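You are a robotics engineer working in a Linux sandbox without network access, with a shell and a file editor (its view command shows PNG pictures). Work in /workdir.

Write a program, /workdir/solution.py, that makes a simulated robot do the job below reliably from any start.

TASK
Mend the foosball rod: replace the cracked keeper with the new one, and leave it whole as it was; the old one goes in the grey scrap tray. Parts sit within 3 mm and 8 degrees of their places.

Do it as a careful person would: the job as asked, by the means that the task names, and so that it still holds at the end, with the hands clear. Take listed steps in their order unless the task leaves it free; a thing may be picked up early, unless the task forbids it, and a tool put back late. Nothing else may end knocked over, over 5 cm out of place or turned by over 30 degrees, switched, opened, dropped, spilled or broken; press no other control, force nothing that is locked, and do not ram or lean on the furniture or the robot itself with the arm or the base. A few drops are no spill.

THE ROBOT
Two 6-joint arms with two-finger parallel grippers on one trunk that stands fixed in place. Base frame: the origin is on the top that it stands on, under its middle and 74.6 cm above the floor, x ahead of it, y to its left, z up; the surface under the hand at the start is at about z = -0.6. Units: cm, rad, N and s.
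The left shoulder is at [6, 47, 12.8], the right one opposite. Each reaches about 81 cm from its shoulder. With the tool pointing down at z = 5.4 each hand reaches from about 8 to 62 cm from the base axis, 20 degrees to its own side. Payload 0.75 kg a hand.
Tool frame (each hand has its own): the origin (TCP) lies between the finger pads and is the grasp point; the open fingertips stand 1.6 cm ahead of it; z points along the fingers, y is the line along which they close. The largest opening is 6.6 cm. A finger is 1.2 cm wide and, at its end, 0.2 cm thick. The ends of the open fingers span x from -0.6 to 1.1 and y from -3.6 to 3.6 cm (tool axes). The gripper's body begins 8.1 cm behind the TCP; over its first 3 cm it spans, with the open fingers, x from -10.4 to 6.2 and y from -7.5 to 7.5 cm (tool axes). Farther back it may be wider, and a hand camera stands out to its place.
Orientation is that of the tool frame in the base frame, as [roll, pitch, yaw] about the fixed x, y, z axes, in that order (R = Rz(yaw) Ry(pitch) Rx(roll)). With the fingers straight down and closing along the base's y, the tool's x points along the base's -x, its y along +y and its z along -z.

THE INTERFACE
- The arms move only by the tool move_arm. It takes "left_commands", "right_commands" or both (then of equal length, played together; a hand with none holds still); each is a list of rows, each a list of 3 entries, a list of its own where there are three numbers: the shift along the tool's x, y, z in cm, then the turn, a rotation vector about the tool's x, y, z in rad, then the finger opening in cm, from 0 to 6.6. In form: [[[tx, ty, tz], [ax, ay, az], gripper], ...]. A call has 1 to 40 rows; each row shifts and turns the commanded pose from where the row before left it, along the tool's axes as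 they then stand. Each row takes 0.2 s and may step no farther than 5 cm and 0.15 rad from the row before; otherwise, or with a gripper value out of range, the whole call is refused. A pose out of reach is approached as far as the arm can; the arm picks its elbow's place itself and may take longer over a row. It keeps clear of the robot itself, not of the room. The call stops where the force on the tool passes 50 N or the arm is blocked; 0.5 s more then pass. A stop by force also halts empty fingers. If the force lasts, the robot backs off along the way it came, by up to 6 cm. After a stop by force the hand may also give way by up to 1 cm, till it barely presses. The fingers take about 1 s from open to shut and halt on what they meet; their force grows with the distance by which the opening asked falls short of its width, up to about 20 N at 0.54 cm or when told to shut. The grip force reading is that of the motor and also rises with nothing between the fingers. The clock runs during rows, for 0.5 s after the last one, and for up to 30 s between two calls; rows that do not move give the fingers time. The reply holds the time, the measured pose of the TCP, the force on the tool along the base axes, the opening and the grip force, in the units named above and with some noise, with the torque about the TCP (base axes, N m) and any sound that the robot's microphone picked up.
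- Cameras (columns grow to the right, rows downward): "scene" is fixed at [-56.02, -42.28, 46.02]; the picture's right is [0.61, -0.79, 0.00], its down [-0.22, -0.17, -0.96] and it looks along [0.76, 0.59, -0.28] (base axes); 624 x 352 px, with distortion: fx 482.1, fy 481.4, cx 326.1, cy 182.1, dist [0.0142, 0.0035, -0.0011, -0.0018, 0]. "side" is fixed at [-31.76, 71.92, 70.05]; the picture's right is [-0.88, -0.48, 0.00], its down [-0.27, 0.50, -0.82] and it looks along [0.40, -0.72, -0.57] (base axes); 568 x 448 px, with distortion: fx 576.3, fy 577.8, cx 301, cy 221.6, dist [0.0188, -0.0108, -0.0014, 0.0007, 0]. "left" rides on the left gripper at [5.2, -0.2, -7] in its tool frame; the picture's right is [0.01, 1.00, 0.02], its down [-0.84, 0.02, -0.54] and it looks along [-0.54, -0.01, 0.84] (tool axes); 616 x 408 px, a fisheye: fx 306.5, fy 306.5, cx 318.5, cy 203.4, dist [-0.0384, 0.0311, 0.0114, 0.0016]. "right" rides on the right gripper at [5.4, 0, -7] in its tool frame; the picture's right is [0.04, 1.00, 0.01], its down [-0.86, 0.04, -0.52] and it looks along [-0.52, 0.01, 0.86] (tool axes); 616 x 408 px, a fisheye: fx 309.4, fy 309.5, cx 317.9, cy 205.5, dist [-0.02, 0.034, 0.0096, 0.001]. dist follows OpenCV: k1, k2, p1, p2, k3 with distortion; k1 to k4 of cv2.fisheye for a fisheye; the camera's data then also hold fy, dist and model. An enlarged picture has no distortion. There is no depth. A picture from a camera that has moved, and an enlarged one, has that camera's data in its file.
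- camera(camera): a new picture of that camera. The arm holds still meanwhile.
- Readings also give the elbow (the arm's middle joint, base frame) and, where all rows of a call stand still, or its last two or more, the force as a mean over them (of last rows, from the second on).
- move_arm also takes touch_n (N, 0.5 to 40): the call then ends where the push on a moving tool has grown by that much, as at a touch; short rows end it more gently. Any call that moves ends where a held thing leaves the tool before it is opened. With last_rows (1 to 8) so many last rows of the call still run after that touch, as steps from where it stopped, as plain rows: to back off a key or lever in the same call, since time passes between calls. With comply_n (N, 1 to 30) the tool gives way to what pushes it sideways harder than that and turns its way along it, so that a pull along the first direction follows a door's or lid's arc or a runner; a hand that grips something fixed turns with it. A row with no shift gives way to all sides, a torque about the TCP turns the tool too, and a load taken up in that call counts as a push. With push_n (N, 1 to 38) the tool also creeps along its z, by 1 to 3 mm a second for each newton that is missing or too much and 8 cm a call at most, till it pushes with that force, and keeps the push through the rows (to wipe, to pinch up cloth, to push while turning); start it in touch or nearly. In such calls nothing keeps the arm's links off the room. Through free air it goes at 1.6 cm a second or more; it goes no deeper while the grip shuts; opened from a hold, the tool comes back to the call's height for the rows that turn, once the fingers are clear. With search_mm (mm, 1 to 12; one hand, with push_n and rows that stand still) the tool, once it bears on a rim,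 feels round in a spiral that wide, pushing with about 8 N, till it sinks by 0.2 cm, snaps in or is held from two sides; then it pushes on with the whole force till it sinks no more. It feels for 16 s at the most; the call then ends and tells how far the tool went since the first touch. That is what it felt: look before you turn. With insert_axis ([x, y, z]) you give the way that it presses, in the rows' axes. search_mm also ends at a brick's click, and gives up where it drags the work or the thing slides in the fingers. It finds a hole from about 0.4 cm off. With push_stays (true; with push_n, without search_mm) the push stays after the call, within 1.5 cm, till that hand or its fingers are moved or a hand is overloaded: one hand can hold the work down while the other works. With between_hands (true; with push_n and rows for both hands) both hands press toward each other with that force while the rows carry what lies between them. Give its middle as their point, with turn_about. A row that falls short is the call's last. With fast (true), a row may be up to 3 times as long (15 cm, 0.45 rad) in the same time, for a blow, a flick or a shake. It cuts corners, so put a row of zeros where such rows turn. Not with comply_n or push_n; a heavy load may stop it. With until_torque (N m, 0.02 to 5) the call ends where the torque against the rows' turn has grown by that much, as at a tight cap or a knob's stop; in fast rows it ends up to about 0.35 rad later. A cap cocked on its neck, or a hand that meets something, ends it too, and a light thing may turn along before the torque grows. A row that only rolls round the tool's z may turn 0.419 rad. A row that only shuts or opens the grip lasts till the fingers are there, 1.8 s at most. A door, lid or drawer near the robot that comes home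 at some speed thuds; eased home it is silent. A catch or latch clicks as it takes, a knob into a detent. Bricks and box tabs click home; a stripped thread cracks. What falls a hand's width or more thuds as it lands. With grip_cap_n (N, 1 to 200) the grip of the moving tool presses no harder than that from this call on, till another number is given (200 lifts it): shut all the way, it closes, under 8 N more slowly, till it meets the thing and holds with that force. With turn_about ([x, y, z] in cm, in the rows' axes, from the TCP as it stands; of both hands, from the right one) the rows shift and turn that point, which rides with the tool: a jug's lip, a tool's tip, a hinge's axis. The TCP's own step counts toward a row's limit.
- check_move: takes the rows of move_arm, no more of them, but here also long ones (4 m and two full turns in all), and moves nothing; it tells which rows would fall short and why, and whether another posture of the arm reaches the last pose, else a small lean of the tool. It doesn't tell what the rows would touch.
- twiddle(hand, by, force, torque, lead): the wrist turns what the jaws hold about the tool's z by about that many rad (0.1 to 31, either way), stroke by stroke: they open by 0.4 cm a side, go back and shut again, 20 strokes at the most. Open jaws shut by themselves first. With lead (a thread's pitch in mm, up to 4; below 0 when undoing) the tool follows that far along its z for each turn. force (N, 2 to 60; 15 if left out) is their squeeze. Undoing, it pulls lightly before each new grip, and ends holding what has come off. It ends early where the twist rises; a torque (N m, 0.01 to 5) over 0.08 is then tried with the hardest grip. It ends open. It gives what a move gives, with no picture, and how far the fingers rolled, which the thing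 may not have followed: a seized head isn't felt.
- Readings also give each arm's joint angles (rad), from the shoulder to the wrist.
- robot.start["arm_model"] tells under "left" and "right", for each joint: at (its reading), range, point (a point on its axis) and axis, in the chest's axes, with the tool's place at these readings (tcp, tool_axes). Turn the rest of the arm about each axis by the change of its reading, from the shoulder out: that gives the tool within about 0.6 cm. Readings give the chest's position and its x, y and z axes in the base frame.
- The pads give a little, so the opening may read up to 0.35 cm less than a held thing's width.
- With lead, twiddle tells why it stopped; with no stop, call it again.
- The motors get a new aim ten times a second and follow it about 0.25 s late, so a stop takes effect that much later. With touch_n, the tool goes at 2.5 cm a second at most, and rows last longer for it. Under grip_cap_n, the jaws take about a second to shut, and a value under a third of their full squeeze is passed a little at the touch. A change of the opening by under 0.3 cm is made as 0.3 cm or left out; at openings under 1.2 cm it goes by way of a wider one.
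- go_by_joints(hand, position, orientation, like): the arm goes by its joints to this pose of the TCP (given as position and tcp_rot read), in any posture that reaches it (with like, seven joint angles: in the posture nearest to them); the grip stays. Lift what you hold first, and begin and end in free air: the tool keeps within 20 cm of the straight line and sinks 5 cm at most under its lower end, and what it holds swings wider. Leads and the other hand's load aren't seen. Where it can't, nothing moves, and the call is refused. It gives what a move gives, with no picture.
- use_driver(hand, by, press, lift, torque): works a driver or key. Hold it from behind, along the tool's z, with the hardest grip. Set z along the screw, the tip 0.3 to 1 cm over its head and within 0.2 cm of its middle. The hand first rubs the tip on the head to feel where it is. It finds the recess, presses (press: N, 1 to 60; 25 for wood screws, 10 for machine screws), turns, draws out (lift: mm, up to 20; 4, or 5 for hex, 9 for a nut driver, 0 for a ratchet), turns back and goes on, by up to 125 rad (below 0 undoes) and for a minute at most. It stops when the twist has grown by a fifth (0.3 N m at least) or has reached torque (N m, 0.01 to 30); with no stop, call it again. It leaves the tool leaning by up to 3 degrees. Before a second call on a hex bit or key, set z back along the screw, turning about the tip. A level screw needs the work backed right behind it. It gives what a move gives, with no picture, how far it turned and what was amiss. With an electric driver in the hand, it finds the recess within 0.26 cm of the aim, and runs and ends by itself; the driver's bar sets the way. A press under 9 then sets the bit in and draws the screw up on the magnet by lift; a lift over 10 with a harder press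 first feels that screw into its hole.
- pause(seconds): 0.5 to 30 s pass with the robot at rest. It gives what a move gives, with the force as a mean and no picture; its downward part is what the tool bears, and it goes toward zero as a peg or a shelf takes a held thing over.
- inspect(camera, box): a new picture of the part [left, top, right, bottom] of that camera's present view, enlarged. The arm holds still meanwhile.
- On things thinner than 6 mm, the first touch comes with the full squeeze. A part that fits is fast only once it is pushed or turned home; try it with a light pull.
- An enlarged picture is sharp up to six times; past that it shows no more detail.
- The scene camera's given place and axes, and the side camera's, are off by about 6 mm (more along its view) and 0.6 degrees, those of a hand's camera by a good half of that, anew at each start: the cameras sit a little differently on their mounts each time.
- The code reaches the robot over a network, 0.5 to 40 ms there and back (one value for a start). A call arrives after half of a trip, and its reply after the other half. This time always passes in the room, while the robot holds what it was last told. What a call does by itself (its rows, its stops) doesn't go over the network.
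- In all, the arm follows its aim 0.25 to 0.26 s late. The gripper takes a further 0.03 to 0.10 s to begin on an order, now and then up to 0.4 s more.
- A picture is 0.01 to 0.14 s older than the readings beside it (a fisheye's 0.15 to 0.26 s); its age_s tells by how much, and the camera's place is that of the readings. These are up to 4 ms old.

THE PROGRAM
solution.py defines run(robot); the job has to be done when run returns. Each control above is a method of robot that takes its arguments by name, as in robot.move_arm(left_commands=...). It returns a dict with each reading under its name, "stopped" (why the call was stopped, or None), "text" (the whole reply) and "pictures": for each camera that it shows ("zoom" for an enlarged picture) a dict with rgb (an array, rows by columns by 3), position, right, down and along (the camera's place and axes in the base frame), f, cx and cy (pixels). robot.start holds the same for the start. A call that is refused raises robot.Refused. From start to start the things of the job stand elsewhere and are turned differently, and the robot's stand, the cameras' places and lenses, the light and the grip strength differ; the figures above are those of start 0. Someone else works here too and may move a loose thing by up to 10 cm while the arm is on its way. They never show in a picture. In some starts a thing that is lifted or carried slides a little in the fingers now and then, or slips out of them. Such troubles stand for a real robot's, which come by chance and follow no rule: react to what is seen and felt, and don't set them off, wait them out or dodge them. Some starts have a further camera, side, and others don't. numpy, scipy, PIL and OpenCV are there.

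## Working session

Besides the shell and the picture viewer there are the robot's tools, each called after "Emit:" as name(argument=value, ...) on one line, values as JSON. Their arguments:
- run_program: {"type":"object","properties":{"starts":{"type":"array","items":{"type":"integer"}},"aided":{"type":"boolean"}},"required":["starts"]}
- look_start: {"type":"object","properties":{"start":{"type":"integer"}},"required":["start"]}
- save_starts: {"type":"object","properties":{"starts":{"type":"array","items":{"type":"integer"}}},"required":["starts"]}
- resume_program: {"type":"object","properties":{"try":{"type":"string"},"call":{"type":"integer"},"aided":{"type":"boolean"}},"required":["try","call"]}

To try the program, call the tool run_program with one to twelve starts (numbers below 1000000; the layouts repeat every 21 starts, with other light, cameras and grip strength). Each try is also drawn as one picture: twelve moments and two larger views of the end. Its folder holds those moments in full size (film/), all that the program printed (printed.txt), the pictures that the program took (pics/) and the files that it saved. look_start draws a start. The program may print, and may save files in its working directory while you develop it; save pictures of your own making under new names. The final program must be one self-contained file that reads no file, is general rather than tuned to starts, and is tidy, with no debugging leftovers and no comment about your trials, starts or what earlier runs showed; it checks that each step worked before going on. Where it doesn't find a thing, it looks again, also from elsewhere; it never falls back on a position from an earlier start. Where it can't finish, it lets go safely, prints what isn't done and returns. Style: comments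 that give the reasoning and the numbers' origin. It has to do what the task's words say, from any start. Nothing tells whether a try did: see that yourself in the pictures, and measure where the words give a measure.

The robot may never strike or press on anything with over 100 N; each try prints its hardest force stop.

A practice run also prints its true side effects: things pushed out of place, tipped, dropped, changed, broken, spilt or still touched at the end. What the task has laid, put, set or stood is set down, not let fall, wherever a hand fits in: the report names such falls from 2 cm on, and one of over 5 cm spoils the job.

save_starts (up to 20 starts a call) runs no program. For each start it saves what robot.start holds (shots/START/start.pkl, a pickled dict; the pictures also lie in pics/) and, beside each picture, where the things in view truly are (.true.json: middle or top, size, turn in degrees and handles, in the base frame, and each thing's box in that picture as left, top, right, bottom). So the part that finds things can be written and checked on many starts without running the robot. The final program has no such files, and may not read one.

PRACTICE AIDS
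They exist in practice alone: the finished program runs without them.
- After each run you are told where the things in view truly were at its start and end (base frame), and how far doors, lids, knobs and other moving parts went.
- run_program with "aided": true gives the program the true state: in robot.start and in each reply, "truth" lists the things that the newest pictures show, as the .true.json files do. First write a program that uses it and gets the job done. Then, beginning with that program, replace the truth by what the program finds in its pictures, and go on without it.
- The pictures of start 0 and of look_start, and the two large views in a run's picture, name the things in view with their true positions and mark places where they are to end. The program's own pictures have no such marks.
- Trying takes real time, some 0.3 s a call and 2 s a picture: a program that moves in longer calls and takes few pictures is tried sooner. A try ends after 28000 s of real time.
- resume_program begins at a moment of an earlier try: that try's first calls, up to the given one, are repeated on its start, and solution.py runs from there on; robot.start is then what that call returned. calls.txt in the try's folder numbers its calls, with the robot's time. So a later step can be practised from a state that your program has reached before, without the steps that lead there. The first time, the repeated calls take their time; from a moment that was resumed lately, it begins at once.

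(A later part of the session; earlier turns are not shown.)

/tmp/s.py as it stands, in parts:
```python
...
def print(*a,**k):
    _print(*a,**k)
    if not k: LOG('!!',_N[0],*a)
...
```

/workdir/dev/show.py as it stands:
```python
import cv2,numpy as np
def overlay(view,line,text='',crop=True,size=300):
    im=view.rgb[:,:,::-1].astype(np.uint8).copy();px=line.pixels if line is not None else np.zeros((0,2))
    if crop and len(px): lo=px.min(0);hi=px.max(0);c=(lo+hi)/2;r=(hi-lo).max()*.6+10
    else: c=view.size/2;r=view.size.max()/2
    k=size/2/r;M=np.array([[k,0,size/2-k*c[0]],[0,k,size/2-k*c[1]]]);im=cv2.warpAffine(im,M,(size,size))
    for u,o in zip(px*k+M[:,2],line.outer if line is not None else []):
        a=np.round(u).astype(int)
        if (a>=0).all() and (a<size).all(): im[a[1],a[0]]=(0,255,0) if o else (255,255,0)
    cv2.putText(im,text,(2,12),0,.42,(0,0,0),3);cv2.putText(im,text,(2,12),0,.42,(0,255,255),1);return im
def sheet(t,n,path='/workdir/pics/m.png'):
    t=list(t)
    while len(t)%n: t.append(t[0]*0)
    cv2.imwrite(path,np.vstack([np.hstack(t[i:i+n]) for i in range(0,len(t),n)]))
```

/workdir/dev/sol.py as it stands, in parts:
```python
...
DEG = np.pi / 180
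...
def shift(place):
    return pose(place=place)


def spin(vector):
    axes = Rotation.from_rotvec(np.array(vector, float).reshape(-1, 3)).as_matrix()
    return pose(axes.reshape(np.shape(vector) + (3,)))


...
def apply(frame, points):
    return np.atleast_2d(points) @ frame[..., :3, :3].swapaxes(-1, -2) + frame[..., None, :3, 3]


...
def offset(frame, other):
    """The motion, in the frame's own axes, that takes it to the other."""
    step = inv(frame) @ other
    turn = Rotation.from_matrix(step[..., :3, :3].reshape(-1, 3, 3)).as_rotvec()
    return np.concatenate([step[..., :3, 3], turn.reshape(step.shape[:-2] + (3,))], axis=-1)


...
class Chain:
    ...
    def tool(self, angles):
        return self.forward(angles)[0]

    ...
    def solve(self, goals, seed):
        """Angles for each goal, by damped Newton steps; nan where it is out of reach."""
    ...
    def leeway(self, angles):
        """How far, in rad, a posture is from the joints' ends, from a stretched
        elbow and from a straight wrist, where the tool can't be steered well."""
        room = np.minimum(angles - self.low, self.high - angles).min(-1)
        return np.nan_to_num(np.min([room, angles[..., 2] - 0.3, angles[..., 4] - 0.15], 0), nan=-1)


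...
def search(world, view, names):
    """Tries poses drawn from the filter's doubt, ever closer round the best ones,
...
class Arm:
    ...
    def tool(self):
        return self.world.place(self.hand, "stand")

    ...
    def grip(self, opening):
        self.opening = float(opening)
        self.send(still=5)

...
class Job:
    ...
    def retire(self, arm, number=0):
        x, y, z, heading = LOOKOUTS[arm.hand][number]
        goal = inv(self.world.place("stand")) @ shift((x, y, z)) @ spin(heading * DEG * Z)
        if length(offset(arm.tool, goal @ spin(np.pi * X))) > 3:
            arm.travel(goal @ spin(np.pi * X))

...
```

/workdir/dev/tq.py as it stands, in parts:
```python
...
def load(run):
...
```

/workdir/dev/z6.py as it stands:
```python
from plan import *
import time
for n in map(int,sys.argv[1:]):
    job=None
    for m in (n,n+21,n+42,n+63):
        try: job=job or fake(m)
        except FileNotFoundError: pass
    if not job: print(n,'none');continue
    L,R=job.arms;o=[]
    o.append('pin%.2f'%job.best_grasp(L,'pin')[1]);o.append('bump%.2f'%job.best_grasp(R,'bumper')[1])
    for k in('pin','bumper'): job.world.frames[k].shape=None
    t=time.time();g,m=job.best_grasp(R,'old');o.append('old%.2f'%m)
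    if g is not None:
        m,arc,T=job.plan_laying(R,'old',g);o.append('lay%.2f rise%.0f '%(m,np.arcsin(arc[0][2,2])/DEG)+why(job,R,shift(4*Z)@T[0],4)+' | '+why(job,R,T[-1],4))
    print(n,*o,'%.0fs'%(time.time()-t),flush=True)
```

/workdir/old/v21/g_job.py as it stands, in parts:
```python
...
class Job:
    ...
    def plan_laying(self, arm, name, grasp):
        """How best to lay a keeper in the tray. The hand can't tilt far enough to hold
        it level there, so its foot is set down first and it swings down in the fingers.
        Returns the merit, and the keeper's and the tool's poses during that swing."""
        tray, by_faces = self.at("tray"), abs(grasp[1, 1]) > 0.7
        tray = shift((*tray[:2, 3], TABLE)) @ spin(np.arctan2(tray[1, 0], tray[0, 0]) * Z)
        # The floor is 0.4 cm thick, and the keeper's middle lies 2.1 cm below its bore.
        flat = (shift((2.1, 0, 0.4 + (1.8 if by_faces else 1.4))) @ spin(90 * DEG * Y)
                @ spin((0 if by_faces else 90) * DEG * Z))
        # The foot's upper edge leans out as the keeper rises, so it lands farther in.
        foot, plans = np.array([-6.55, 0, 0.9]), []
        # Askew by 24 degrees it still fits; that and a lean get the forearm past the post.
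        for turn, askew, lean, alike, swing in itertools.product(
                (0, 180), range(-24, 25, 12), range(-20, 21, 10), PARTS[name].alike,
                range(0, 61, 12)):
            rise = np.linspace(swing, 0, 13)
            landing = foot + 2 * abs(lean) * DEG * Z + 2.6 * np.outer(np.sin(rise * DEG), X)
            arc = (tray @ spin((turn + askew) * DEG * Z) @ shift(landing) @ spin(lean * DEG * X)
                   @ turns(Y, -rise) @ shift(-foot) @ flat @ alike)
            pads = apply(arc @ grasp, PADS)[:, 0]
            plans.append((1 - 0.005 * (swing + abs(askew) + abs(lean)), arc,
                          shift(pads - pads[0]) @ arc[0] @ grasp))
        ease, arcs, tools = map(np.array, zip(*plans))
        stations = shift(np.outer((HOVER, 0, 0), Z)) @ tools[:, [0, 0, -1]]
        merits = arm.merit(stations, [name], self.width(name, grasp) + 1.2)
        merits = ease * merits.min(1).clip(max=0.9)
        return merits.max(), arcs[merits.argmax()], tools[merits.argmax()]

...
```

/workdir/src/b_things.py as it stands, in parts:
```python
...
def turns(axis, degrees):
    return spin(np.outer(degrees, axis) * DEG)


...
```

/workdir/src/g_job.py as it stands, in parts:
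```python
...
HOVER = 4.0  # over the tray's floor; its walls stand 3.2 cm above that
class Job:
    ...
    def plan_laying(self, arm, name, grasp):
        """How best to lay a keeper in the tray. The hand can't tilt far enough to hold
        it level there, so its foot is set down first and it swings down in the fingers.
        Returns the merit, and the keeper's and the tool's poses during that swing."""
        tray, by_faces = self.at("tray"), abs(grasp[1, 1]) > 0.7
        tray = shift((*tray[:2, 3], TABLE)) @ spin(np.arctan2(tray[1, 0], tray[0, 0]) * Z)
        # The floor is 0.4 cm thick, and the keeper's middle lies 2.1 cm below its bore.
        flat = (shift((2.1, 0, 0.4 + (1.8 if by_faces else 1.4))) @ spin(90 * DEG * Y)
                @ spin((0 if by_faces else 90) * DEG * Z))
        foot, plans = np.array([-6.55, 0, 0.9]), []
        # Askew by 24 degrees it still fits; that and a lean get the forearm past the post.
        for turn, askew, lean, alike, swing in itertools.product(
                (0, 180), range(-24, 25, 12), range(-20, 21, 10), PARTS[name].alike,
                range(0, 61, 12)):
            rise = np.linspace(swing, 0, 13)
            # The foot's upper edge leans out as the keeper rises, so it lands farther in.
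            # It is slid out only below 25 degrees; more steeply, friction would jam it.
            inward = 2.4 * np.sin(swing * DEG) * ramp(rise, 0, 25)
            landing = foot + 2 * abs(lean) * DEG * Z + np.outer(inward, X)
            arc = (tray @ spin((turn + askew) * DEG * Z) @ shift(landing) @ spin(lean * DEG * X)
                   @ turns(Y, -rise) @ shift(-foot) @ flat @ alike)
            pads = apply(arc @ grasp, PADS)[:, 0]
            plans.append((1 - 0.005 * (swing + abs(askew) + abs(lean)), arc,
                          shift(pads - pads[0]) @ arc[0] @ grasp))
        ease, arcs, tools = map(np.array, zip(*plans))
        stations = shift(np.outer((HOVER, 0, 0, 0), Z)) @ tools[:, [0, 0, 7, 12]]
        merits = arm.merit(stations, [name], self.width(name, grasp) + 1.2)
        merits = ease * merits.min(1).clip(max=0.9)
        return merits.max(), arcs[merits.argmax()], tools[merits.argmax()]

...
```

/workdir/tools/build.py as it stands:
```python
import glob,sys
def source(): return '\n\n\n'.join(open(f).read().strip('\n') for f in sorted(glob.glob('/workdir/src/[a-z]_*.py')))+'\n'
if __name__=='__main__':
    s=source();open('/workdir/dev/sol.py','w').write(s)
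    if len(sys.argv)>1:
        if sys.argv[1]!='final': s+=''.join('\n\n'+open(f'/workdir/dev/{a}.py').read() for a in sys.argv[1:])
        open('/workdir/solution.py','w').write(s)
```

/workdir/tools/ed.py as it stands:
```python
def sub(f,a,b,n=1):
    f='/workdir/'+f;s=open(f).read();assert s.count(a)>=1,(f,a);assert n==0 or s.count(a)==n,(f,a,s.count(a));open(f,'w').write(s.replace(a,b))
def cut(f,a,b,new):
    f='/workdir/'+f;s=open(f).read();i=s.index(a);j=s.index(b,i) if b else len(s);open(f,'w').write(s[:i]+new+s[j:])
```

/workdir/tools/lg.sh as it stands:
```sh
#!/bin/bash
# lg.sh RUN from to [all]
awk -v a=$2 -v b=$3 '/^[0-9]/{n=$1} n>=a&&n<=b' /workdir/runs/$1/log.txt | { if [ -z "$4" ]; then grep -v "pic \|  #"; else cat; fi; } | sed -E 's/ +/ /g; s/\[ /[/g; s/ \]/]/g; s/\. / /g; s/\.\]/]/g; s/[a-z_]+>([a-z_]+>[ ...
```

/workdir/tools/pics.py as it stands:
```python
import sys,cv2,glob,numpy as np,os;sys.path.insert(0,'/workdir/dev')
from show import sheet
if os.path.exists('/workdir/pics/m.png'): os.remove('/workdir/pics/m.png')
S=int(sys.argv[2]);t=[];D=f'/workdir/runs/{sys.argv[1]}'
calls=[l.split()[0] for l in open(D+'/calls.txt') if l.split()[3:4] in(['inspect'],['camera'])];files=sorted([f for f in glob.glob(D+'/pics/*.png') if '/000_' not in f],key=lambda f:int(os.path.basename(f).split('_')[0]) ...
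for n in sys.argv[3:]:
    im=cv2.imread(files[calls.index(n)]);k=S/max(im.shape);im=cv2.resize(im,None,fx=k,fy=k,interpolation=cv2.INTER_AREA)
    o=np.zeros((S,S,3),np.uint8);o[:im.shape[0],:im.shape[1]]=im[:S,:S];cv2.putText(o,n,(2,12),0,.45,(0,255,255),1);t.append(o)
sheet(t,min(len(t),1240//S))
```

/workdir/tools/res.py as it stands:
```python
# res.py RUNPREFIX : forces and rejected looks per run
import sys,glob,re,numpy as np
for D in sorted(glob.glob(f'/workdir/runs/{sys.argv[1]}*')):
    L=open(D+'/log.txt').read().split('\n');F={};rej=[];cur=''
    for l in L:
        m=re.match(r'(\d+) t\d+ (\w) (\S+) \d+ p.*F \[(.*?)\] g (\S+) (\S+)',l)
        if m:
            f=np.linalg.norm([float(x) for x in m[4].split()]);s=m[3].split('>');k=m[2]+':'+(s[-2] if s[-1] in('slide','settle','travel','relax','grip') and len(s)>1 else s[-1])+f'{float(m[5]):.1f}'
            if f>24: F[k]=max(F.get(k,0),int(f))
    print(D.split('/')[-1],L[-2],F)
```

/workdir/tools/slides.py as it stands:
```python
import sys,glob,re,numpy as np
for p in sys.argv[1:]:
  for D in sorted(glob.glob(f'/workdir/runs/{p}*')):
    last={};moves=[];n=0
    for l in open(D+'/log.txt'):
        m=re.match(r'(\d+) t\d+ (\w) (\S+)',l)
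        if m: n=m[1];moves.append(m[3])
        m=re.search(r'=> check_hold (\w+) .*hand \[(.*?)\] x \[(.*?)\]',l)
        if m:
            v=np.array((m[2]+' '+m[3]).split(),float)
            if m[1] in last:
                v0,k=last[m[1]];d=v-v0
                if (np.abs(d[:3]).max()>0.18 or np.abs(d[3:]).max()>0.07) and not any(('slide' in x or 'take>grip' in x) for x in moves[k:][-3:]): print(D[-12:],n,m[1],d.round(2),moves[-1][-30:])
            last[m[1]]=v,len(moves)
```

Emit:
run_program(starts=[210,211,212,213,214,215,216,217,218,219,220,222])

```text
start 210: the program ran to its end; ended at 449 s after 371 calls; force stops 0; side effects: none; picture: runs/023_start210/film.png
truly, at the start (base frame, cm): new keeper middle [22.3, -9.3, 6.0], turned -18.0 degrees; yellow lock pin middle [13.7, -2.6, 9.4], turned -103.0 degrees; black end bumper middle [11.8, -15.0, 9.4], turned 77.0 degrees; cracked keeper middle [14.6, -2.8, 7.3], turned -103.0 degrees; grey scrap tray top [3.7, 17.8, -0.2], turned -105.0 degrees; leaflet middle [44.0, -6.5, 12.7], turned -98.0 degrees; grey scrap tray middle [3.7, 17.8, 1.1], turned -105.0 degrees; figure holder middle [-0.2, -15.1, 1.1], turned -61.0 degrees
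truly, at the end (base frame, cm): new keeper middle [14.6, -2.7, 7.3], turned 77.0 degrees; yellow lock pin middle [13.6, -2.6, 9.4], turned -103.0 degrees; black end bumper middle [11.8, -15.0, 9.4], turned -13.0 degrees; cracked keeper middle [4.0, 17.7, 1.6], turned -104.0 degrees; grey scrap tray top [3.8, 18.6, -0.2], turned -105.0 degrees; figure holder middle [-0.2, -15.1, 1.1], turned -61.0 degrees; grey scrap tray middle [3.8, 18.6, 1.1], turned -105.0 degrees; leaflet middle [44.0, -6.5, 12.7], turned -98.0 degrees
The rod is mended.

start 211: the program ran to its end; ended at 466 s after 375 calls; force stops 0; side effects: none; picture: runs/023_start211/film.png
truly, at the start (base frame, cm): 
truly, at the end (base frame, cm): 
The rod is mended.

start 212: the program ran to its end; ended at 480 s after 385 calls; force stops 0; side effects: none; picture: runs/023_start212/film.png
truly, at the start (base frame, cm): new keeper middle [13.2, -19.6, 5.8], turned 48.0 degrees; yellow lock pin middle [18.5, 0.1, 9.3], turned -92.0 degrees; black end bumper middle [19.0, -12.5, 9.3], turned 88.0 degrees; cracked keeper middle [19.4, 0.1, 7.2], turned -92.0 degrees; grey scrap tray top [5.2, 18.3, -0.3], turned -89.0 degrees; leaflet middle [40.5, 7.0, 12.6], turned -111.0 degrees; figure holder middle [7.4, -11.6, 1.0], turned -96.0 degrees; grey scrap tray middle [5.2, 18.3, 0.9], turned -89.0 degrees
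truly, at the end (base frame, cm): new keeper middle [19.4, 0.1, 7.2], turned 88.0 degrees; yellow lock pin middle [18.5, 0.1, 9.3], turned -92.0 degrees; black end bumper middle [19.0, -12.5, 9.3], turned 178.0 degrees; cracked keeper middle [5.6, 18.8, 1.5], turned 114.0 degrees; grey scrap tray top [4.1, 20.7, -0.3], turned -90.0 degrees; figure holder middle [7.4, -11.6, 1.0], turned -96.0 degrees; grey scrap tray middle [4.1, 20.7, 0.9], turned -90.0 degrees; leaflet middle [40.5, 7.0, 12.6], turned -111.0 degrees
The rod is mended.

start 213: the program ran to its end; ended at 590 s after 435 calls; force stops 0; side effects: none; picture: runs/023_start213/film.png
truly, at the start (base frame, cm): new keeper middle [17.3, -14.1, 6.5], turned 101.0 degrees; yellow lock pin middle [13.6, 0.1, 9.9], turned -100.0 degrees; black end bumper middle [12.4, -12.4, 9.9], turned 80.0 degrees; cracked keeper middle [14.6, 0.0, 7.8], turned -100.0 degrees; grey scrap tray top [0.8, 19.6, 0.4], turned -96.0 degrees; leaflet middle [37.3, -10.0, 13.2], turned -93.0 degrees; grey scrap tray middle [0.8, 19.6, 1.8], turned -96.0 degrees; figure holder middle [-1.7, -10.6, 1.6], turned -108.0 degrees
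truly, at the end (base frame, cm): new keeper middle [14.6, 0.0, 7.8], turned 80.0 degrees; yellow lock pin middle [13.6, 0.1, 9.9], turned -101.0 degrees; black end bumper middle [12.4, -12.4, 9.9], turned 170.0 degrees; cracked keeper middle [1.0, 19.8, 2.2], turned 107.0 degrees; grey scrap tray top [0.8, 19.6, 0.4], turned -96.0 degrees; leaflet middle [37.3, -10.0, 13.2], turned -93.0 degrees; figure holder middle [-1.7, -10.6, 1.6], turned -108.0 degrees; grey scrap tray middle [0.8, 19.6, 1.8], turned -96.0 degrees
Setback: the new keeper isn't home.
The rod is mended.

start 214: the program ran to its end; ended at 509 s after 400 calls; force stops 0; side effects: none; picture: runs/023_start214/film.png
truly, at the start (base frame, cm): new keeper middle [23.7, -7.5, 5.9], turned -54.0 degrees; yellow lock pin middle [19.6, -1.0, 9.4], turned -94.0 degrees; black end bumper middle [19.7, -13.6, 9.4], turned 86.0 degrees; cracked keeper middle [20.6, -1.1, 7.3], turned -94.0 degrees; grey scrap tray top [9.0, 17.2, -0.2], turned -95.0 degrees; leaflet middle [41.2, 8.8, 12.6], turned -95.0 degrees; figure holder middle [13.2, -11.0, 1.1], turned -53.0 degrees; grey scrap tray middle [9.0, 17.2, 1.2], turned -95.0 degrees
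truly, at the end (base frame, cm): new keeper middle [20.6, -1.0, 7.3], turned -94.0 degrees; yellow lock pin middle [19.7, -1.0, 9.4], turned -94.0 degrees; black end bumper middle [19.7, -13.6, 9.4], turned 176.0 degrees; cracked keeper middle [8.6, 17.3, 1.6], turned 86.0 degrees; grey scrap tray top [9.0, 17.2, -0.2], turned -95.0 degrees; figure holder middle [13.2, -11.0, 1.1], turned -53.0 degrees; grey scrap tray middle [9.0, 17.2, 1.2], turned -95.0 degrees; leaflet middle [41.2, 8.8, 12.6], turned -95.0 degrees
The rod is mended.

start 215: the program ran to its end; ended at 466 s after 385 calls; force stops 0; side effects: none; picture: runs/023_start215/film.png
truly, at the start (base frame, cm): new keeper middle [19.1, -16.0, 6.3], turned 85.0 degrees; yellow lock pin middle [11.1, -1.9, 9.8], turned -102.0 degrees; black end bumper middle [9.4, -14.4, 9.8], turned 78.0 degrees; cracked keeper middle [12.0, -2.1, 7.6], turned -102.0 degrees; grey scrap tray top [1.9, 18.6, 0.1], turned -121.0 degrees; leaflet middle [39.4, -4.8, 13.0], turned -115.0 degrees; grey scrap tray middle [1.9, 18.6, 1.5], turned -121.0 degrees
truly, at the end (base frame, cm): 
The rod is mended.

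start 216: the program ran to its end; ended at 498 s after 394 calls; force stops 0; side effects: none; picture: runs/023_start216/film.png
truly, at the start (base frame, cm): new keeper middle [26.3, -10.4, 6.3], turned -112.0 degrees; yellow lock pin middle [17.0, -1.4, 9.8], turned -92.0 degrees; black end bumper middle [17.5, -14.0, 9.8], turned 88.0 degrees; cracked keeper middle [18.0, -1.4, 7.7], turned -92.0 degrees; grey scrap tray top [2.9, 17.1, 0.1], turned -103.0 degrees; leaflet middle [45.3, 5.5, 13.0], turned -88.0 degrees; figure holder middle [1.9, -15.4, 1.5], turned -148.0 degrees; grey scrap tray middle [2.9, 17.1, 1.4], turned -103.0 degrees
truly, at the end (base frame, cm): new keeper middle [17.9, -1.4, 7.7], turned -91.0 degrees; yellow lock pin middle [17.0, -1.4, 9.8], turned -91.0 degrees; black end bumper middle [17.5, -14.0, 9.8], turned 178.0 degrees; cracked keeper middle [2.9, 17.5, 1.9], turned 79.0 degrees; grey scrap tray top [2.9, 17.4, 0.1], turned -103.0 degrees; figure holder middle [1.9, -15.4, 1.5], turned -148.0 degrees; grey scrap tray middle [2.9, 17.4, 1.4], turned -103.0 degrees; leaflet middle [45.3, 5.5, 13.0], turned -88.0 degrees
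The rod is mended.

start 217: the program ran to its end; ended at 535 s after 419 calls; force stops 0; side effects: none; picture: runs/023_start217/film.png
truly, at the start (base frame, cm): new keeper middle [5.3, -19.8, 5.7], turned -25.0 degrees; yellow lock pin middle [14.8, 0.3, 9.1], turned -94.0 degrees; black end bumper middle [14.9, -12.3, 9.1], turned 86.0 degrees; cracked keeper middle [15.8, 0.2, 7.0], turned -94.0 degrees; grey scrap tray top [2.0, 19.5, -0.5], turned -90.0 degrees; leaflet middle [39.7, -2.9, 12.4], turned -82.0 degrees; grey scrap tray middle [2.0, 19.5, 0.8], turned -90.0 degrees; figure holder middle [2.0, -9.8, 0.8], turned -94.0 degrees
truly, at the end (base frame, cm): new keeper middle [15.8, 0.2, 7.0], turned -94.0 degrees; yellow lock pin middle [14.8, 0.3, 9.1], turned -95.0 degrees; black end bumper middle [14.9, -12.3, 9.1], turned -4.0 degrees; cracked keeper middle [1.7, 20.2, 1.3], turned 95.0 degrees; grey scrap tray top [1.7, 20.4, -0.5], turned -90.0 degrees; figure holder middle [2.0, -9.8, 0.8], turned -94.0 degrees; grey scrap tray middle [1.7, 20.4, 0.8], turned -90.0 degrees; leaflet middle [39.7, -2.9, 12.4], turned -82.0 degrees
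The rod is mended.

start 218: the program ran to its end; ended at 467 s after 379 calls; force stops 0; side effects: none; picture: runs/023_start218/film.png
truly, at the start (base frame, cm): new keeper middle [-0.3, -19.8, 6.2], turned 76.0 degrees; yellow lock pin middle [10.0, -0.9, 9.6], turned -104.0 degrees; black end bumper middle [7.8, -13.3, 9.6], turned 76.0 degrees; cracked keeper middle [10.9, -1.1, 7.5], turned -104.0 degrees; grey scrap tray top [-0.4, 20.3, 0.0], turned -94.0 degrees; leaflet middle [32.0, -9.0, 12.9], turned -88.0 degrees; grey scrap tray middle [-0.4, 20.3, 1.5], turned -94.0 degrees
truly, at the end (base frame, cm): new keeper middle [10.8, -1.1, 7.5], turned 76.0 degrees; yellow lock pin middle [9.9, -0.9, 9.6], turned -104.0 degrees; black end bumper middle [7.8, -13.3, 9.6], turned 166.0 degrees; cracked keeper middle [-0.2, 19.9, 1.8], turned 84.0 degrees; grey scrap tray top [-0.3, 20.0, 0.0], turned -94.0 degrees; leaflet middle [32.0, -9.0, 12.9], turned -88.0 degrees; grey scrap tray middle [-0.3, 20.0, 1.5], turned -94.0 degrees; figure holder middle [-8.8, -12.1, 1.3], turned -126.0 degrees
The rod is mended.

start 219: the program ran to its end; ended at 465 s after 376 calls; force stops 0; side effects: none; picture: runs/023_start219/film.png
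truly, at the start (base frame, cm): new keeper middle [9.5, -0.4, 5.6], turned -7.0 degrees; yellow lock pin middle [17.5, -1.9, 9.1], turned -98.0 degrees; black end bumper middle [16.7, -14.4, 9.1], turned 82.0 degrees; cracked keeper middle [18.4, -2.0, 6.9], turned -98.0 degrees; grey scrap tray top [3.4, 17.1, -0.5], turned -99.0 degrees; leaflet middle [41.7, -9.2, 12.3], turned -80.0 degrees; figure holder middle [5.8, -14.4, 0.8], turned -70.0 degrees; grey scrap tray middle [3.4, 17.1, 0.9], turned -99.0 degrees
truly, at the end (base frame, cm): new keeper middle [18.4, -1.9, 6.9], turned 82.0 degrees; yellow lock pin middle [17.5, -1.8, 9.1], turned -98.0 degrees; black end bumper middle [16.7, -14.4, 9.1], turned -8.0 degrees; cracked keeper middle [3.1, 17.2, 1.3], turned 76.0 degrees; grey scrap tray top [3.6, 17.7, -0.5], turned -99.0 degrees; figure holder middle [5.8, -14.4, 0.8], turned -70.0 degrees; grey scrap tray middle [3.6, 17.7, 0.9], turned -99.0 degrees; leaflet middle [41.7, -9.2, 12.3], turned -80.0 degrees
The rod is mended.

start 220: the program ran to its end; ended at 510 s after 424 calls; force stops 0; side effects: none; picture: runs/023_start220/film.png
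truly, at the start (base frame, cm): new keeper middle [11.7, -24.4, 5.6], turned -17.0 degrees; yellow lock pin middle [12.0, -5.3, 9.1], turned -97.0 degrees; black end bumper middle [11.3, -17.9, 9.1], turned 83.0 degrees; cracked keeper middle [12.9, -5.5, 7.0], turned -97.0 degrees; grey scrap tray top [2.0, 14.8, -0.5], turned -101.0 degrees; leaflet middle [30.9, -2.9, 12.3], turned -104.0 degrees
truly, at the end (base frame, cm): new keeper middle [12.9, -5.4, 7.0], turned -97.0 degrees; yellow lock pin middle [12.0, -5.4, 9.1], turned -96.0 degrees; black end bumper middle [11.3, -17.9, 9.1], turned 173.0 degrees; cracked keeper middle [1.6, 14.5, 1.3], turned -93.0 degrees; grey scrap tray top [2.0, 14.8, -0.5], turned -101.0 degrees; leaflet middle [30.9, -2.9, 12.3], turned -104.0 degrees; figure holder middle [-6.5, -14.6, 0.8], turned -50.0 degrees; grey scrap tray middle [2.0, 14.8, 0.8], turned -101.0 degrees
Setback: the hand met something.
The rod is mended.

start 222: the program ran to its end; ended at 455 s after 379 calls; force stops 0; side effects: none; picture: runs/023_start222/film.png
truly, at the start (base frame, cm): new keeper middle [11.9, -20.7, 5.7], turned -77.0 degrees; yellow lock pin middle [8.4, -2.2, 9.2], turned -104.0 degrees; black end bumper middle [6.2, -14.6, 9.2], turned 76.0 degrees; cracked keeper middle [9.4, -2.4, 7.1], turned -104.0 degrees; grey scrap tray top [0.2, 17.8, -0.4], turned -97.0 degrees; leaflet middle [36.4, -11.6, 12.5], turned -111.0 degrees; grey scrap tray middle [0.2, 17.8, 1.1], turned -97.0 degrees; figure holder middle [-0.3, -12.1, 0.9], turned 64.0 degrees
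truly, at the end (base frame, cm): new keeper middle [9.4, -2.4, 7.1], turned -104.0 degrees; yellow lock pin middle [8.5, -2.2, 9.2], turned -105.0 degrees; black end bumper middle [6.2, -14.6, 9.2], turned -14.0 degrees; cracked keeper middle [-0.1, 17.9, 1.4], turned 91.0 degrees; grey scrap tray top [0.2, 17.8, -0.4], turned -97.0 degrees; leaflet middle [36.4, -11.6, 12.5], turned -111.0 degrees; figure holder middle [-0.3, -12.1, 0.9], turned 64.0 degrees; grey scrap tray middle [0.2, 17.8, 1.1], turned -97.0 degrees
The rod is mended.
```

```bash
cd /workdir && for r in 023_start212 022_start134; do grep -n "=> .* tray\|=> let_go old" runs/$r/log.txt | sed -E 's/ +/ /g'; done; n=$(grep -m1 "step>scrap 1" runs/023_start212/log.txt | cut -d' ' -f1); W=130 tools/lg.sh 023_start212 $((n-9)) $((n+8)); grep '!!' runs/023_start*/log.txt | grep -v mended | cut -c6-110; python3 tools/res.py 023; python3 tools/slides.py 023
```

```text
136: => find tray [-18.18 -14.33 -9.72 -1.41 -0.77 3.09]
375: => stayed tray [-18.33 -14.3 -9.59 -1.44 -0.66 2.81]
400: => stayed tray [-18.06 -14.48 -9.87 -1.67 -1.64 3.24]
417: => let_go old [-16.37 -13.59 -7.71 -19.25 87.87 21.42]
827: => stayed tray [-18.06 -14.48 -9.87 -1.65 -1.65 3.25]
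900: => find tray [-20.23 -15.92 -10.12 -0.53 0.17 1.68]
149: => find tray [-18.24 -15.89 -9.63 0.05 -0.35 10.4 ]
402: => stayed tray [-17.99 -16.07 -9.95 0.16 -0.72 10.26]
430: => stayed tray [-17.97 -16.15 -9.88 0.08 -0.65 10.39]
456: => let_go old [-16.2 -15.99 -6.22 -15.47 90.95 -17.2 ]
902: => stayed tray [-19.46 -16.45 -9.87 0.04 -0.67 11.67]
948: => find tray [-20.22 -16.79 -9.95 0.17 -0.22 10.87]
 => check_hold old [-17.71 -15.34 1.74 0.04 42.24 29.58] hand [0.08 -0 0.55] x [0.94 -0 -0.34]
 => stayed tray [-18.06 -14.48 -9.87 -1.67 -1.64 3.24]
174 t221 r scrap>settle 9 p [-17.2 -15.77 -1.66] F [-20 -1 -1] g 2.75 31.9
175 t223 r scrap>settle 6 p [-17.09 -15.31 -0.99] F [-20 -0 0] g 2.75 31.7
176 t227 r step>scrap 17 p [-15.97 -13.7 -5.89] F [12 -0 2] g 2.75 31.5
177 t228 r set_down>slide 5 p [-16.05 -13.73 -6.27] F [-3 0 5] g 2.75 32.1
178 t230 r set_down>slide 5 p [-16.12 -13.78 -6.38] F [-2 -0 6] g 2.75 31.8
179 t232 r set_down>slide 9 p [-16.18 -13.7 -6.61] F [-1 1 12] g 2.75 31.9
180 t234 r set_down>slide>relax 7 p [-16.28 -13.69 -6.61] F [-7 0 5] g 2.75 32.0
181 t236 r set_down>let_go>grip 5 p [-16.18 -13.66 -6.85] F [-6 1 2] g 4.27 0.1
182 t239 r set_down>let_go 14 p [-13.15 -13.34 -1.11] F [-13 0 -1] g 4.27 0.0
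023_start213/log.txt:!! 290 Setback: the new keeper isn't home.
023_start220/log.txt:!! 110 Setback: the hand met something.
023_start210 cpu 58.772612054999996 {'r:press2.8': 37}
023_start211 cpu 51.495019375 {'r:press2.8': 29}
023_start212 cpu 62.857606619 {'r:press2.8': 30}
023_start213 cpu 55.040304214 {'r:press2.8': 36}
023_start214 cpu 57.624053464 {'r:take_off3.0': 24, 'r:press2.8': 41}
023_start215 cpu 56.151963478 {'r:set_down2.8': 35, 'r:press2.7': 29}
023_start216 cpu 57.288179668999994 {'r:press2.8': 31}
023_start217 cpu 60.589080615 {'r:press2.8': 28}
023_start218 cpu 59.234674408 {'r:press2.7': 33, 'r:press3.0': 27}
023_start219 cpu 53.431606705 {'r:press2.8': 31, 'r:press3.1': 26}
023_start220 cpu 61.243772675 {'r:press2.7': 28}
023_start222 cpu 59.365214978 {'r:press2.8': 30}
023_start215 70 bumper [-0.04  0.01 -0.33  0.    0.    0.06] step>put_by>park>carry>travel
023_start215 166 old [-0.04  0.01  0.17  0.07  0.    0.09] step>scrap>carry>travel
```

```bash
cd /workdir && cat > /tmp/e6.py <<'EOF'
import sys; sys.path.insert(0,'/workdir/tools')
from ed import *
f='src/g_job.py'
cut(f,'            rise = np.linspace(swing, 0, 13)','            pads = apply(arc','''            # The foot's upper edge, 2.4 cm high, leans out as the keeper rises. It lands so
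            # much farther in that 1.3 cm stay free to the wall, and stays there, since
            # sliding it would drag the tray.
            landing = foot + (max(2.4 * np.sin(swing * DEG) - 0.45, 0), 0, 2 * abs(lean) * DEG)
            arc = (tray @ spin((turn + askew) * DEG * Z) @ shift(landing) @ spin(lean * DEG * X)
                   @ turns(Y, np.linspace(-swing, 0, 13)) @ shift(-foot) @ flat @ alike)
''')
sub(f,'''(HOVER, 0, 0, 0), Z)) @ tools[:, [0, 0, 7, 12]]''','''(HOVER, 0, 0), Z)) @ tools[:, [0, 0, -1]]''')
EOF
python3 /tmp/e6.py; python3 tools/build.py hook; cd dev; export OMP_NUM_THREADS=1; (python3 z6.py 0 2 3 4 5 6 7 8 9 & python3 z6.py 10 12 13 14 15 16 17 18 19; wait) | sort -n; cd ..; n=$(grep -m1 "step>scrap 1" runs/023_start215/log.txt | cut -d' ' -f1); W=130 tools/lg.sh 023_start215 $((n-9)) $((n+14));  W=200 tools/lg.sh 023_start220 105 111;  W=130 tools/lg.sh 023_start213 279 290
```

```text
0 pin0.74 bump1.36 old0.64 lay0.64 rise47 lee0.28 | lee0.46 table1.4 tray1.3 5s
2 pin1.21 bump1.33 old0.68 lay0.68 rise48 lee0.46 | lee0.42 table1.4 7s
3 pin1.21 bump1.27 old0.19 lay0.19 rise54 lee0.20 | lee0.49 table1.4 tray0.4 4s
4 pin1.20 bump1.34 old-2.10 lay0.63 rise60 lee0.41 | lee0.45 6s
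5 pin0.45 bump1.36 old0.37 lay0.37 rise34 lee0.37 | lee0.39 tray0.6 5s
6 pin1.20 bump1.35 old0.69 lay0.69 rise35 lee0.48 | lee0.50 table1.2 8s
7 pin0.76 bump1.34 old0.72 lay0.75 rise24 lee0.38 | lee0.38 tray1.2 5s
8 pin0.61 bump1.35 old0.49 lay0.49 rise34 lee0.37 | lee0.40 table1.0 5s
9 pin0.50 bump1.35 old0.65 lay0.65 rise24 lee0.50 | lee0.47 table1.1 tray1.0 6s
10 pin0.25 bump0.01 old-0.22 lay0.16 rise24 lee0.27 | lee0.32 table0.3 5s
12 pin0.09 bump1.35 old0.35 lay0.35 rise44 lee0.45 | lee0.49 table0.8 9s
13 pin0.46 bump1.35 old0.18 lay0.18 rise44 lee0.49 | lee0.40 table0.4 tray0.4 4s
14 pin1.20 bump1.28 old0.47 lay0.50 rise44 lee0.45 | lee0.48 table1.3 tray1.1 7s
15 pin1.20 bump1.35 old0.79 lay0.79 rise24 lee0.49 | lee0.47 table1.5 8s
16 pin0.52 bump1.36 old0.40 lay0.40 rise47 lee0.34 | lee0.50 table0.7 6s
17 pin0.51 bump1.35 old0.54 lay0.54 rise34 lee0.40 | lee0.41 table1.5 tray1.3 5s
18 pin1.20 bump1.34 old0.75 lay0.75 rise24 lee0.52 | lee0.49 table1.4 tray1.2 8s
19 pin0.73 bump1.28 old0.34 lay0.34 rise60 lee0.23 | lee0.54 table0.7 7s
 => stayed tray [-18.04 -14.87 -10.16 0.23 -0.88 160.75]
174 t212 r scrap>settle 8 p [-16.18 -12.85 2.65] F [-15 -4 1] g 2.74 33.0
175 t214 r scrap>settle 9 p [-16.57 -12.89 -0.08] F [-16 -4 2] g 2.74 32.9
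176 t216 r scrap>settle 6 p [-16.31 -12.61 -1.8] F [-8 -2 -3] g 2.74 32.8
177 t218 r scrap>settle 6 p [-16.43 -12.69 -0.12] F [-14 -3 0] g 2.74 33.4
178 t220 r scrap>settle 6 p [-16.26 -12.57 -1.39] F [-18 -4 1] g 2.74 32.7
179 t223 r step>scrap 17 p [-15.77 -15.85 -5.76] F [13 3 3] g 2.74 33.1
180 t225 r set_down>slide 5 p [-15.91 -15.82 -6] F [-2 -2 6] g 2.74 33.3
181 t226 r set_down>slide 5 p [-16.04 -15.81 -6.02] F [9 2 7] g 2.74 32.8
182 t229 r set_down>slide 9 p [-16.13 -15.76 -6] F [10 2 16] g 2.74 32.9
183 t231 r set_down>slide>relax 7 p [-16.25 -15.76 -6.04] F [-4 -2 5] g 2.74 33.3
184 t232 r set_down>let_go>grip 5 p [-16.16 -15.68 -6.3] F [-5 -2 3] g 4.24 0.0
185 t236 r set_down>let_go 14 p [-13.97 -13.84 -1.46] F [-21 -7 -5] g 4.24 0.0
 => let_go old [-16.08 -15.46 -7.83 16.58 88.73 -16.73]
192 t242 r fetch>retire>travel 23 p [-4.46 0.49 11.58] F [-9 -1 1] g 4.24 0.0
193 t247 r fetch>retire>travel 22 p [22.28 9.91 14.46] F [-6 1 3] g 4.24 0.0
105 t119 r park>carry>travel 34 p [26.12 -7.42 -4.91] F [2 -0 5] g 3.02 33.5
 => check_hold bumper [13.65 -7.48 -5.28 0.79 0.93 20.31] hand [0.18 -0.01 0.4] x [0.99 -0.01 -0.16]
109 t120 r park>settle 8 p [26.23 -7.42 -5.91] F [2 -0 5] g 3.02 33.1 right hand out of reach, approached as far as the arm can: row 3 (row 3: the arm would meet the robot's body; short by 0.7 cm and 
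110 t122 r park>settle 8 p [26.72 -7.25 -4.41] F [-2 -1 -7] g 3.02 33.1
!! 110 Setback: the hand met something.
111 t124 r recover>relax 7 p [26.69 -7.22 -4.36] F [-5 -2 -2] g 3.02 33.2
279 t367 r press>slide 5 p [1.45 0.04 0.66] F [26 0 5] g 2.77 27.8
280 t369 r press>slide 9 p [1.45 0.05 0.66] F [26 -1 4] g 2.77 27.7
281 t372 r press>slide 9 p [1.45 0.05 0.66] F [27 0 4] g 2.77 28.6
282 t374 r press>slide 9 p [1.45 0.06 0.66] F [26 -0 6] g 2.77 27.9
283 t376 r press>slide 9 p [1.44 0.06 0.66] F [36 0 4] g 2.77 27.8
284 t378 r press>slide>relax 7 p [1.44 0.03 0.66] F [13 0 -2] g 2.77 28.2
 => check_hold new [1.5 0.04 0.06 0.63 -1.14 -0.59] hand [0.18 -0 0.59] x [-0.99 -0 0.17]
286 t380 r let_go>grip 5 p [1.4 0.03 0.69] F [9 0 -1] g 4.27 0.0
287 t384 r put_on>let_go 14 p [2.25 -0.22 7.09] F [-0 0 -5] g 4.27 0.0
 => let_go new [1.52 0.03 0 -0.59 -0.1 -0.34]
!! 290 Setback: the new keeper isn't home.
```

```bash
cd /workdir && python3 - <<'EOF'
import pickle,numpy as np
for r,c in (('023_start220',109),('021_start147',421),('021_start147',437),('021_start147',453),('021_start147',469),('022_start202',449)):
    s,R=pickle.load(open(f'/workdir/runs/{r}/replies.pkl','rb'));o=R[c-1][2]
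    m=s['arm_model']['right'];J=m['joints'] if 'joints' in m else m
    print(r,c,[j['point'] for j in J][:2],o['right_position'],o['right_tcp_rot'],o['right_joint angles'],[l for l in o['text'].split('\n') if 'reach' in l])
EOF
ls dev tools; python3 tools/pics.py 023_start220 500 106 107
```

```text
dev:
__pycache__
armerr.py
crop.py
dims.json
dims.py
drift.py
exp1.py
exp2.py
exp3.py
fit1.py
fitf.py
fitf2.py
gripview.py
hook.py
inject.py
kin0.py
offs0.pkl
offs1.pkl
plan.py
plot.py
replay.py
scen.pkl
show.py
sol.py
t1.py
t2.py
t3.py
t4.py
tq.py
tq2.py
tq3.py
views15.pkl
x1.py
x2.py
x3.py
x4.py
x5.py
x6.py
x7.py
y1.py
y2.py
y3.py
y4.py
y5.py
z1.py
z10.py
z11.py
z12.py
z13.py
z14.py
z2.py
z3.py
z4.py
z5.py
z6.py
z7.py
z8.py
z9.py

tools:
build.py
ed.py
lg.sh
mont.py
pics.py
res.py
scen.py
slides.py
summ.py
tiles.pyTraceback (most recent call last):
  File "<stdin>", line 5, in <module>
TypeError: string indices must be integers, not 'str'
```

View /workdir/runs/023_start220/film.png

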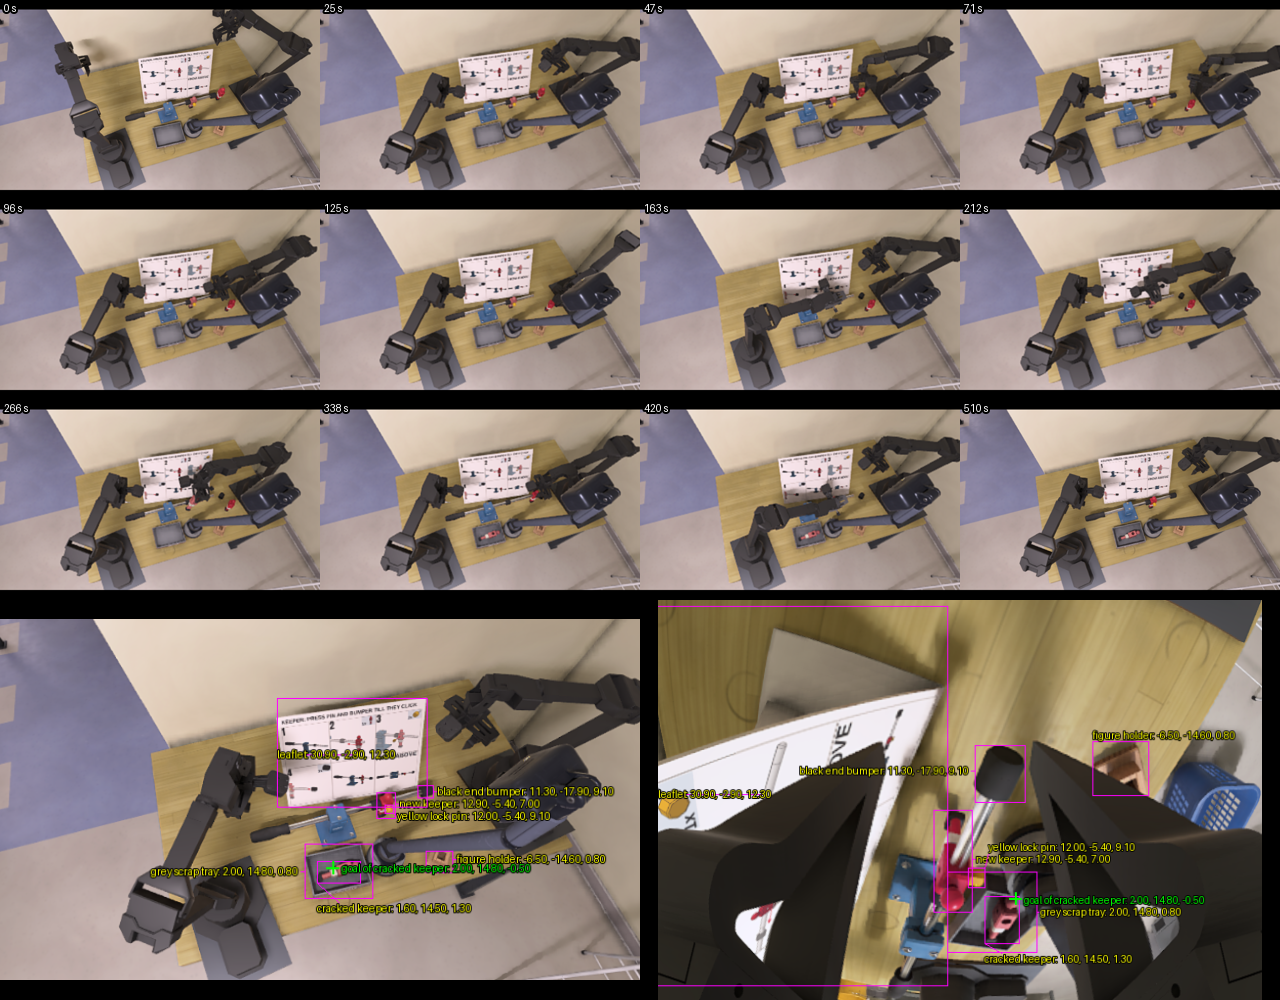

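```bash
cd /workdir && cat dev/exp3.py | head -50; sed -n 1,45p src/c_world.py; python3 - <<'EOF'
import pickle,numpy as np
for r,c in (('023_start220',109),('021_start147',421),('021_start147',437),('021_start147',453),('021_start147',469),('022_start202',449)):
    s,R=pickle.load(open(f'/workdir/runs/{r}/replies.pkl','rb'));o=R[c-1][2]
    m=s['arm_model']['right']
    print(r,c,m['point'][:2],s['chest position'],o['right_position'],o['right_tcp_rot'],[l[-70:] for l in o['text'].split('\n') if 'reach' in l])
EOF
```

```text
def run(robot):
    import pickle
    job=Job(robot);w=job.world;out=[];rng=np.random.default_rng(1);arm=job.left
    for a in job.arms: job.retire(a)
    arm.grip(1.7);seed=arm.chain.at*(1,0,0,0,0,0)+(0,0,1.5,0,1.4,0)
    for side,lean,flip,lat,h in itertools.product((-22.5,22.5,67.5),(-20,-10,0,10,20,30),(0,180),(-3,-1,1,3),(9.1,9.9)):
        # stand axes: x = -base y, y = base x
        S=shift((0,-lat,h))@spin(-98*DEG*Z)
        G=spin(-side*DEG*Y)@spin(lean*DEG*X)@spin((flip-90)*DEG*Z)@spin(np.pi*X)@shift((-0.2,0,-0.95))
        P=[S@shift(d*Y)@G for d in (9,1.5)];q=arm.chain.solve(P[0],seed)
        if arm.chain.leeway(q)<0.06: continue
        path=list(arm.chain.tool(np.linspace(arm.angles+arm.lead,q,6)))+[S@shift(d*Y)@G for d in np.arange(7,1.9,-0.2)]
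        rows=[[m[:3].tolist(),m[3:].tolist(),1.7] for m in (offset(a,b) for a,b in zip(path,path[1:]))]
        try: t=robot.check_move(left_commands=rows)['text']
        except robot.Refused as e: t='REF '+str(e)
        out.append(((side,lean,flip,lat,h),S,G,t))
    pickle.dump((robot.start,out),open('guard.pkl','wb'));print(out[5][3],len(out))
# ---------------------------------------------------------------------------
# What is known of the room: a tree of frames under one Kalman filter.
# ---------------------------------------------------------------------------

HANDS = ("left", "right")
JOINTS = [0, 1, 3, 4, 5, 6]  # the third of the seven listed angles is no joint on this arm


def read_tool(reply, hand):
    axes = Rotation.from_euler("xyz", reply[hand + "_tcp_rot"]).as_matrix()
    return pose(axes, reply[hand + "_position"])


def read_camera(picture):
    axes = np.column_stack([picture["right"], picture["down"], picture["along"]])
    return pose(Rotation.from_matrix(axes).as_matrix(), picture["position"])


class Chain:
    """An arm's kinematics, for one posture or a stack of them."""

    def __init__(self, model, chest):
        self.at = np.array(model["at"])[JOINTS]
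        self.low, self.high = np.array(model["range"])[JOINTS].T
        self.points = np.array(model["point"])[JOINTS] + chest
        self.axes = unit(np.array(model["axis"])[JOINTS])
        axes = Rotation.from_matrix(np.array(model["tool_axes"]).T).as_matrix()
        self.end = pose(axes, model["tcp"] + chest)

    def forward(self, angles):
        """The tool's pose, and each joint's point and axis."""
        turns = shift(self.points) @ spin(self.axes * (angles - self.at)[..., None]) \
            @ shift(-self.points)
        links = np.stack(list(itertools.accumulate(np.moveaxis(turns, -3, 0), np.matmul)), -3)
        return (links[..., 5, :, :] @ self.end, (links @ shift(self.points))[..., :3, 3],
                (links[..., :3, :3] @ self.axes[:, :, None])[..., 0])

    def tool(self, angles):
        return self.forward(angles)[0]

    def rates(self, angles):
        """The tool's pose, and its motion in its own axes per radian of each joint."""
        tool, points, axes = self.forward(angles)
        sweep = np.cross(axes, tool[..., None, :3, 3] - points)
        both = np.concatenate([sweep @ tool[..., :3, :3], axes @ tool[..., :3, :3]], -1)
023_start220 109 [[6.0, -47.0, -4.8], [6.0, -47.0, 0.0]] [-0.01, -0.01, 12.81] [1.86, -30.75, 3.1] [3.086, 0.173, -1.484] ["w 3: the arm would meet the robot's body; short by 0.7 cm and 0.0 rad)"]
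021_start147 421 [[6.0, -47.0, -4.8], [6.0, -47.0, 0.0]] [0.02, -0.0, 12.8] [14.69, -34.56, 4.21] [-3.075, -0.162, -2.838] ["w 2: the arm would meet the robot's body; short by 0.6 cm and 0.0 rad)"]
021_start147 437 [[6.0, -47.0, -4.8], [6.0, -47.0, 0.0]] [0.02, -0.0, 12.8] [14.25, -34.96, 3.05] [3.07, 0.363, 0.314] ["w 4: the arm would meet the robot's body; short by 0.8 cm and 0.0 rad)"]
021_start147 453 [[6.0, -47.0, -4.8], [6.0, -47.0, 0.0]] [0.02, -0.0, 12.8] [14.68, -34.7, 4.8] [-3.086, -0.167, -2.833] ["w 1: the arm would meet the robot's body; short by 0.6 cm and 0.0 rad)"]
021_start147 469 [[6.0, -47.0, -4.8], [6.0, -47.0, 0.0]] [0.02, -0.0, 12.8] [14.34, -34.96, 3.26] [3.086, 0.358, 0.307] ["w 3: the arm would meet the robot's body; short by 0.4 cm and 0.0 rad)"]
022_start202 449 [[6.0, -47.0, -4.8], [6.0, -47.0, 0.0]] [0.02, -0.01, 12.8] [12.44, -33.4, 1.44] [-3.095, -0.08, -1.787] []
```

```bash
cd /workdir && cat > dev/exp4.py <<'EOF'
def run(robot):
    import pickle,re
    job=Job(robot);w=job.world;out={}
    for a in job.arms: job.retire(a);a.grip(0)
    for arm,sg in ((job.right,-1),(job.left,1)):
      seed=arm.chain.at*(1,0,0,0,0,0)+(0,0,1.5,0,1.4,0)
      for y in range(26,48,2):
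        row=[]
        for x in range(-4,28,2):
            h=np.arctan2(sg*y-sg*47,x-6);G=spin(h*Z)@spin(np.pi*X);q=arm.chain.solve(shift((x,sg*y,12))@G,seed)
            if arm.chain.leeway(q)<0.03: row.append('  ?');continue
            zs=np.arange(10,1.0,-0.4)
            path=list(arm.chain.tool(np.linspace(arm.angles+arm.lead,q,6)))+[shift((x,sg*y,z))@G for z in zs]
            rows=[[m[:3].tolist(),m[3:].tolist(),0] for m in (offset(a,b) for a,b in zip(path,path[1:]))]
            try: t=robot.check_move(**{arm.hand+'_commands':rows})['text']
            except robot.Refused as e: row.append('  R');continue
            out[arm.hand,x,y]=t;m=re.search(r'rows? (\d+)',t)
            row.append('  .' if not m else '  X' if int(m[1])<7 else '%3d'%(10*(zs[int(m[1])-6]-1.6)))
        print('%3d'%y,''.join(row))
    pickle.dump(out,open('guard.pkl','wb'))
EOF
python3 tools/build.py exp4
```

```text
(no output)
```

Emit:
run_program(starts=[200], aided=true)

```text
start 200: the program ran to its end; ended at 18 s after 4 calls; force stops 0; side effects: none; picture: runs/024_start200/film.png
truly, at the start (base frame, cm): 
truly, at the end (base frame, cm): 
 26   ?  ?  ?  ?  ?  ?  ?  ?  ?  ?  ?  ?  ?  ?  ?  ?
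 28   ?  ?  ?  ?  ?  ?  ?  ?  ?  ?  ?  ?  ?  ?  ?  ?
 30   ?  ?  ?  ?  ?  ?  ?  ?  ?  ?  ?  ?  ?  ?  ?  ?
 32   ?  ?  ?  ?  ?  ?  ?  ?  ?  ?  ?  ?  ?  ?  ?  ?
 34   ?  ?  ?  ?  ?  ?  ?  ?  ?  ?  ?  ?  ?  ?  ?  ?
 36   ?  ?  ?  ?  ?  ?  ?  ?  ?  ?  ?  ?  ?  ?  ?  ?
 38   ?  ?  ?  ?  ?  ?  ?  ?  ?  ?  ?  ?  ?  ?  ?  ?
 40   ?  ?  ?  ?  ?  ?  ?  ?  ?  ?  ?  ?  ?  ?  ?  ?
 42   ?  ?  ?  ?  ?  ?  ?  ?  ?  ?  ?  ?  ?  ?  ?  ?
 44   ?  ?  ?  ?  ?  ?  ?  ?  ?  ?  ?  ?  ?  ?  ?  ?
 46   ?  ?  ?  ?  ?  ?  ?  ?  ?  ?  ?  ?  ?  ?  ?  ?
 26   ?  ?  ?  ?  ?  ?  ?  ?  ?  ?  ?  ?  ?  ?  ?  ?
 28   ?  ?  ?  ?  ?  ?  ?  ?  ?  ?  ?  ?  ?  ?  ?  ?
 30   ?  ?  ?  ?  ?  ?  ?  ?  ?  ?  ?  ?  ?  ?  ?  ?
 32   ?  ?  ?  ?  ?  ?  ?  ?  ?  ?  ?  ?  ?  ?  ?  ?
 34   ?  ?  ?  ?  ?  ?  ?  ?  ?  ?  ?  ?  ?  ?  ?  ?
 36   ?  ?  ?  ?  ?  ?  ?  ?  ?  ?  ?  ?  ?  ?  ?  ?
 38   ?  ?  ?  ?  ?  ?  ?  ?  ?  ?  ?  ?  ?  ?  ?  ?
 40   ?  ?  ?  ?  ?  ?  ?  ?  ?  ?  ?  ?  ?  ?  ?  ?
 42   ?  ?  ?  ?  ?  ?  ?  ?  ?  ?  ?  ?  ?  ?  ?  ?
 44   ?  ?  ?  ?  ?  ?  ?  ?  ?  ?  ?  ?  ?  ?  ?  ?
 46   ?  ?  ?  ?  ?  ?  ?  ?  ?  ?  ?  ?  ?  ?  ?  ?
```

```bash
cd /workdir && sed -i 's/G=spin(h\*Z)/G=spin((h+np.pi)*Z)/' dev/exp4.py && python3 tools/build.py exp4
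```

```text
(no output)
```

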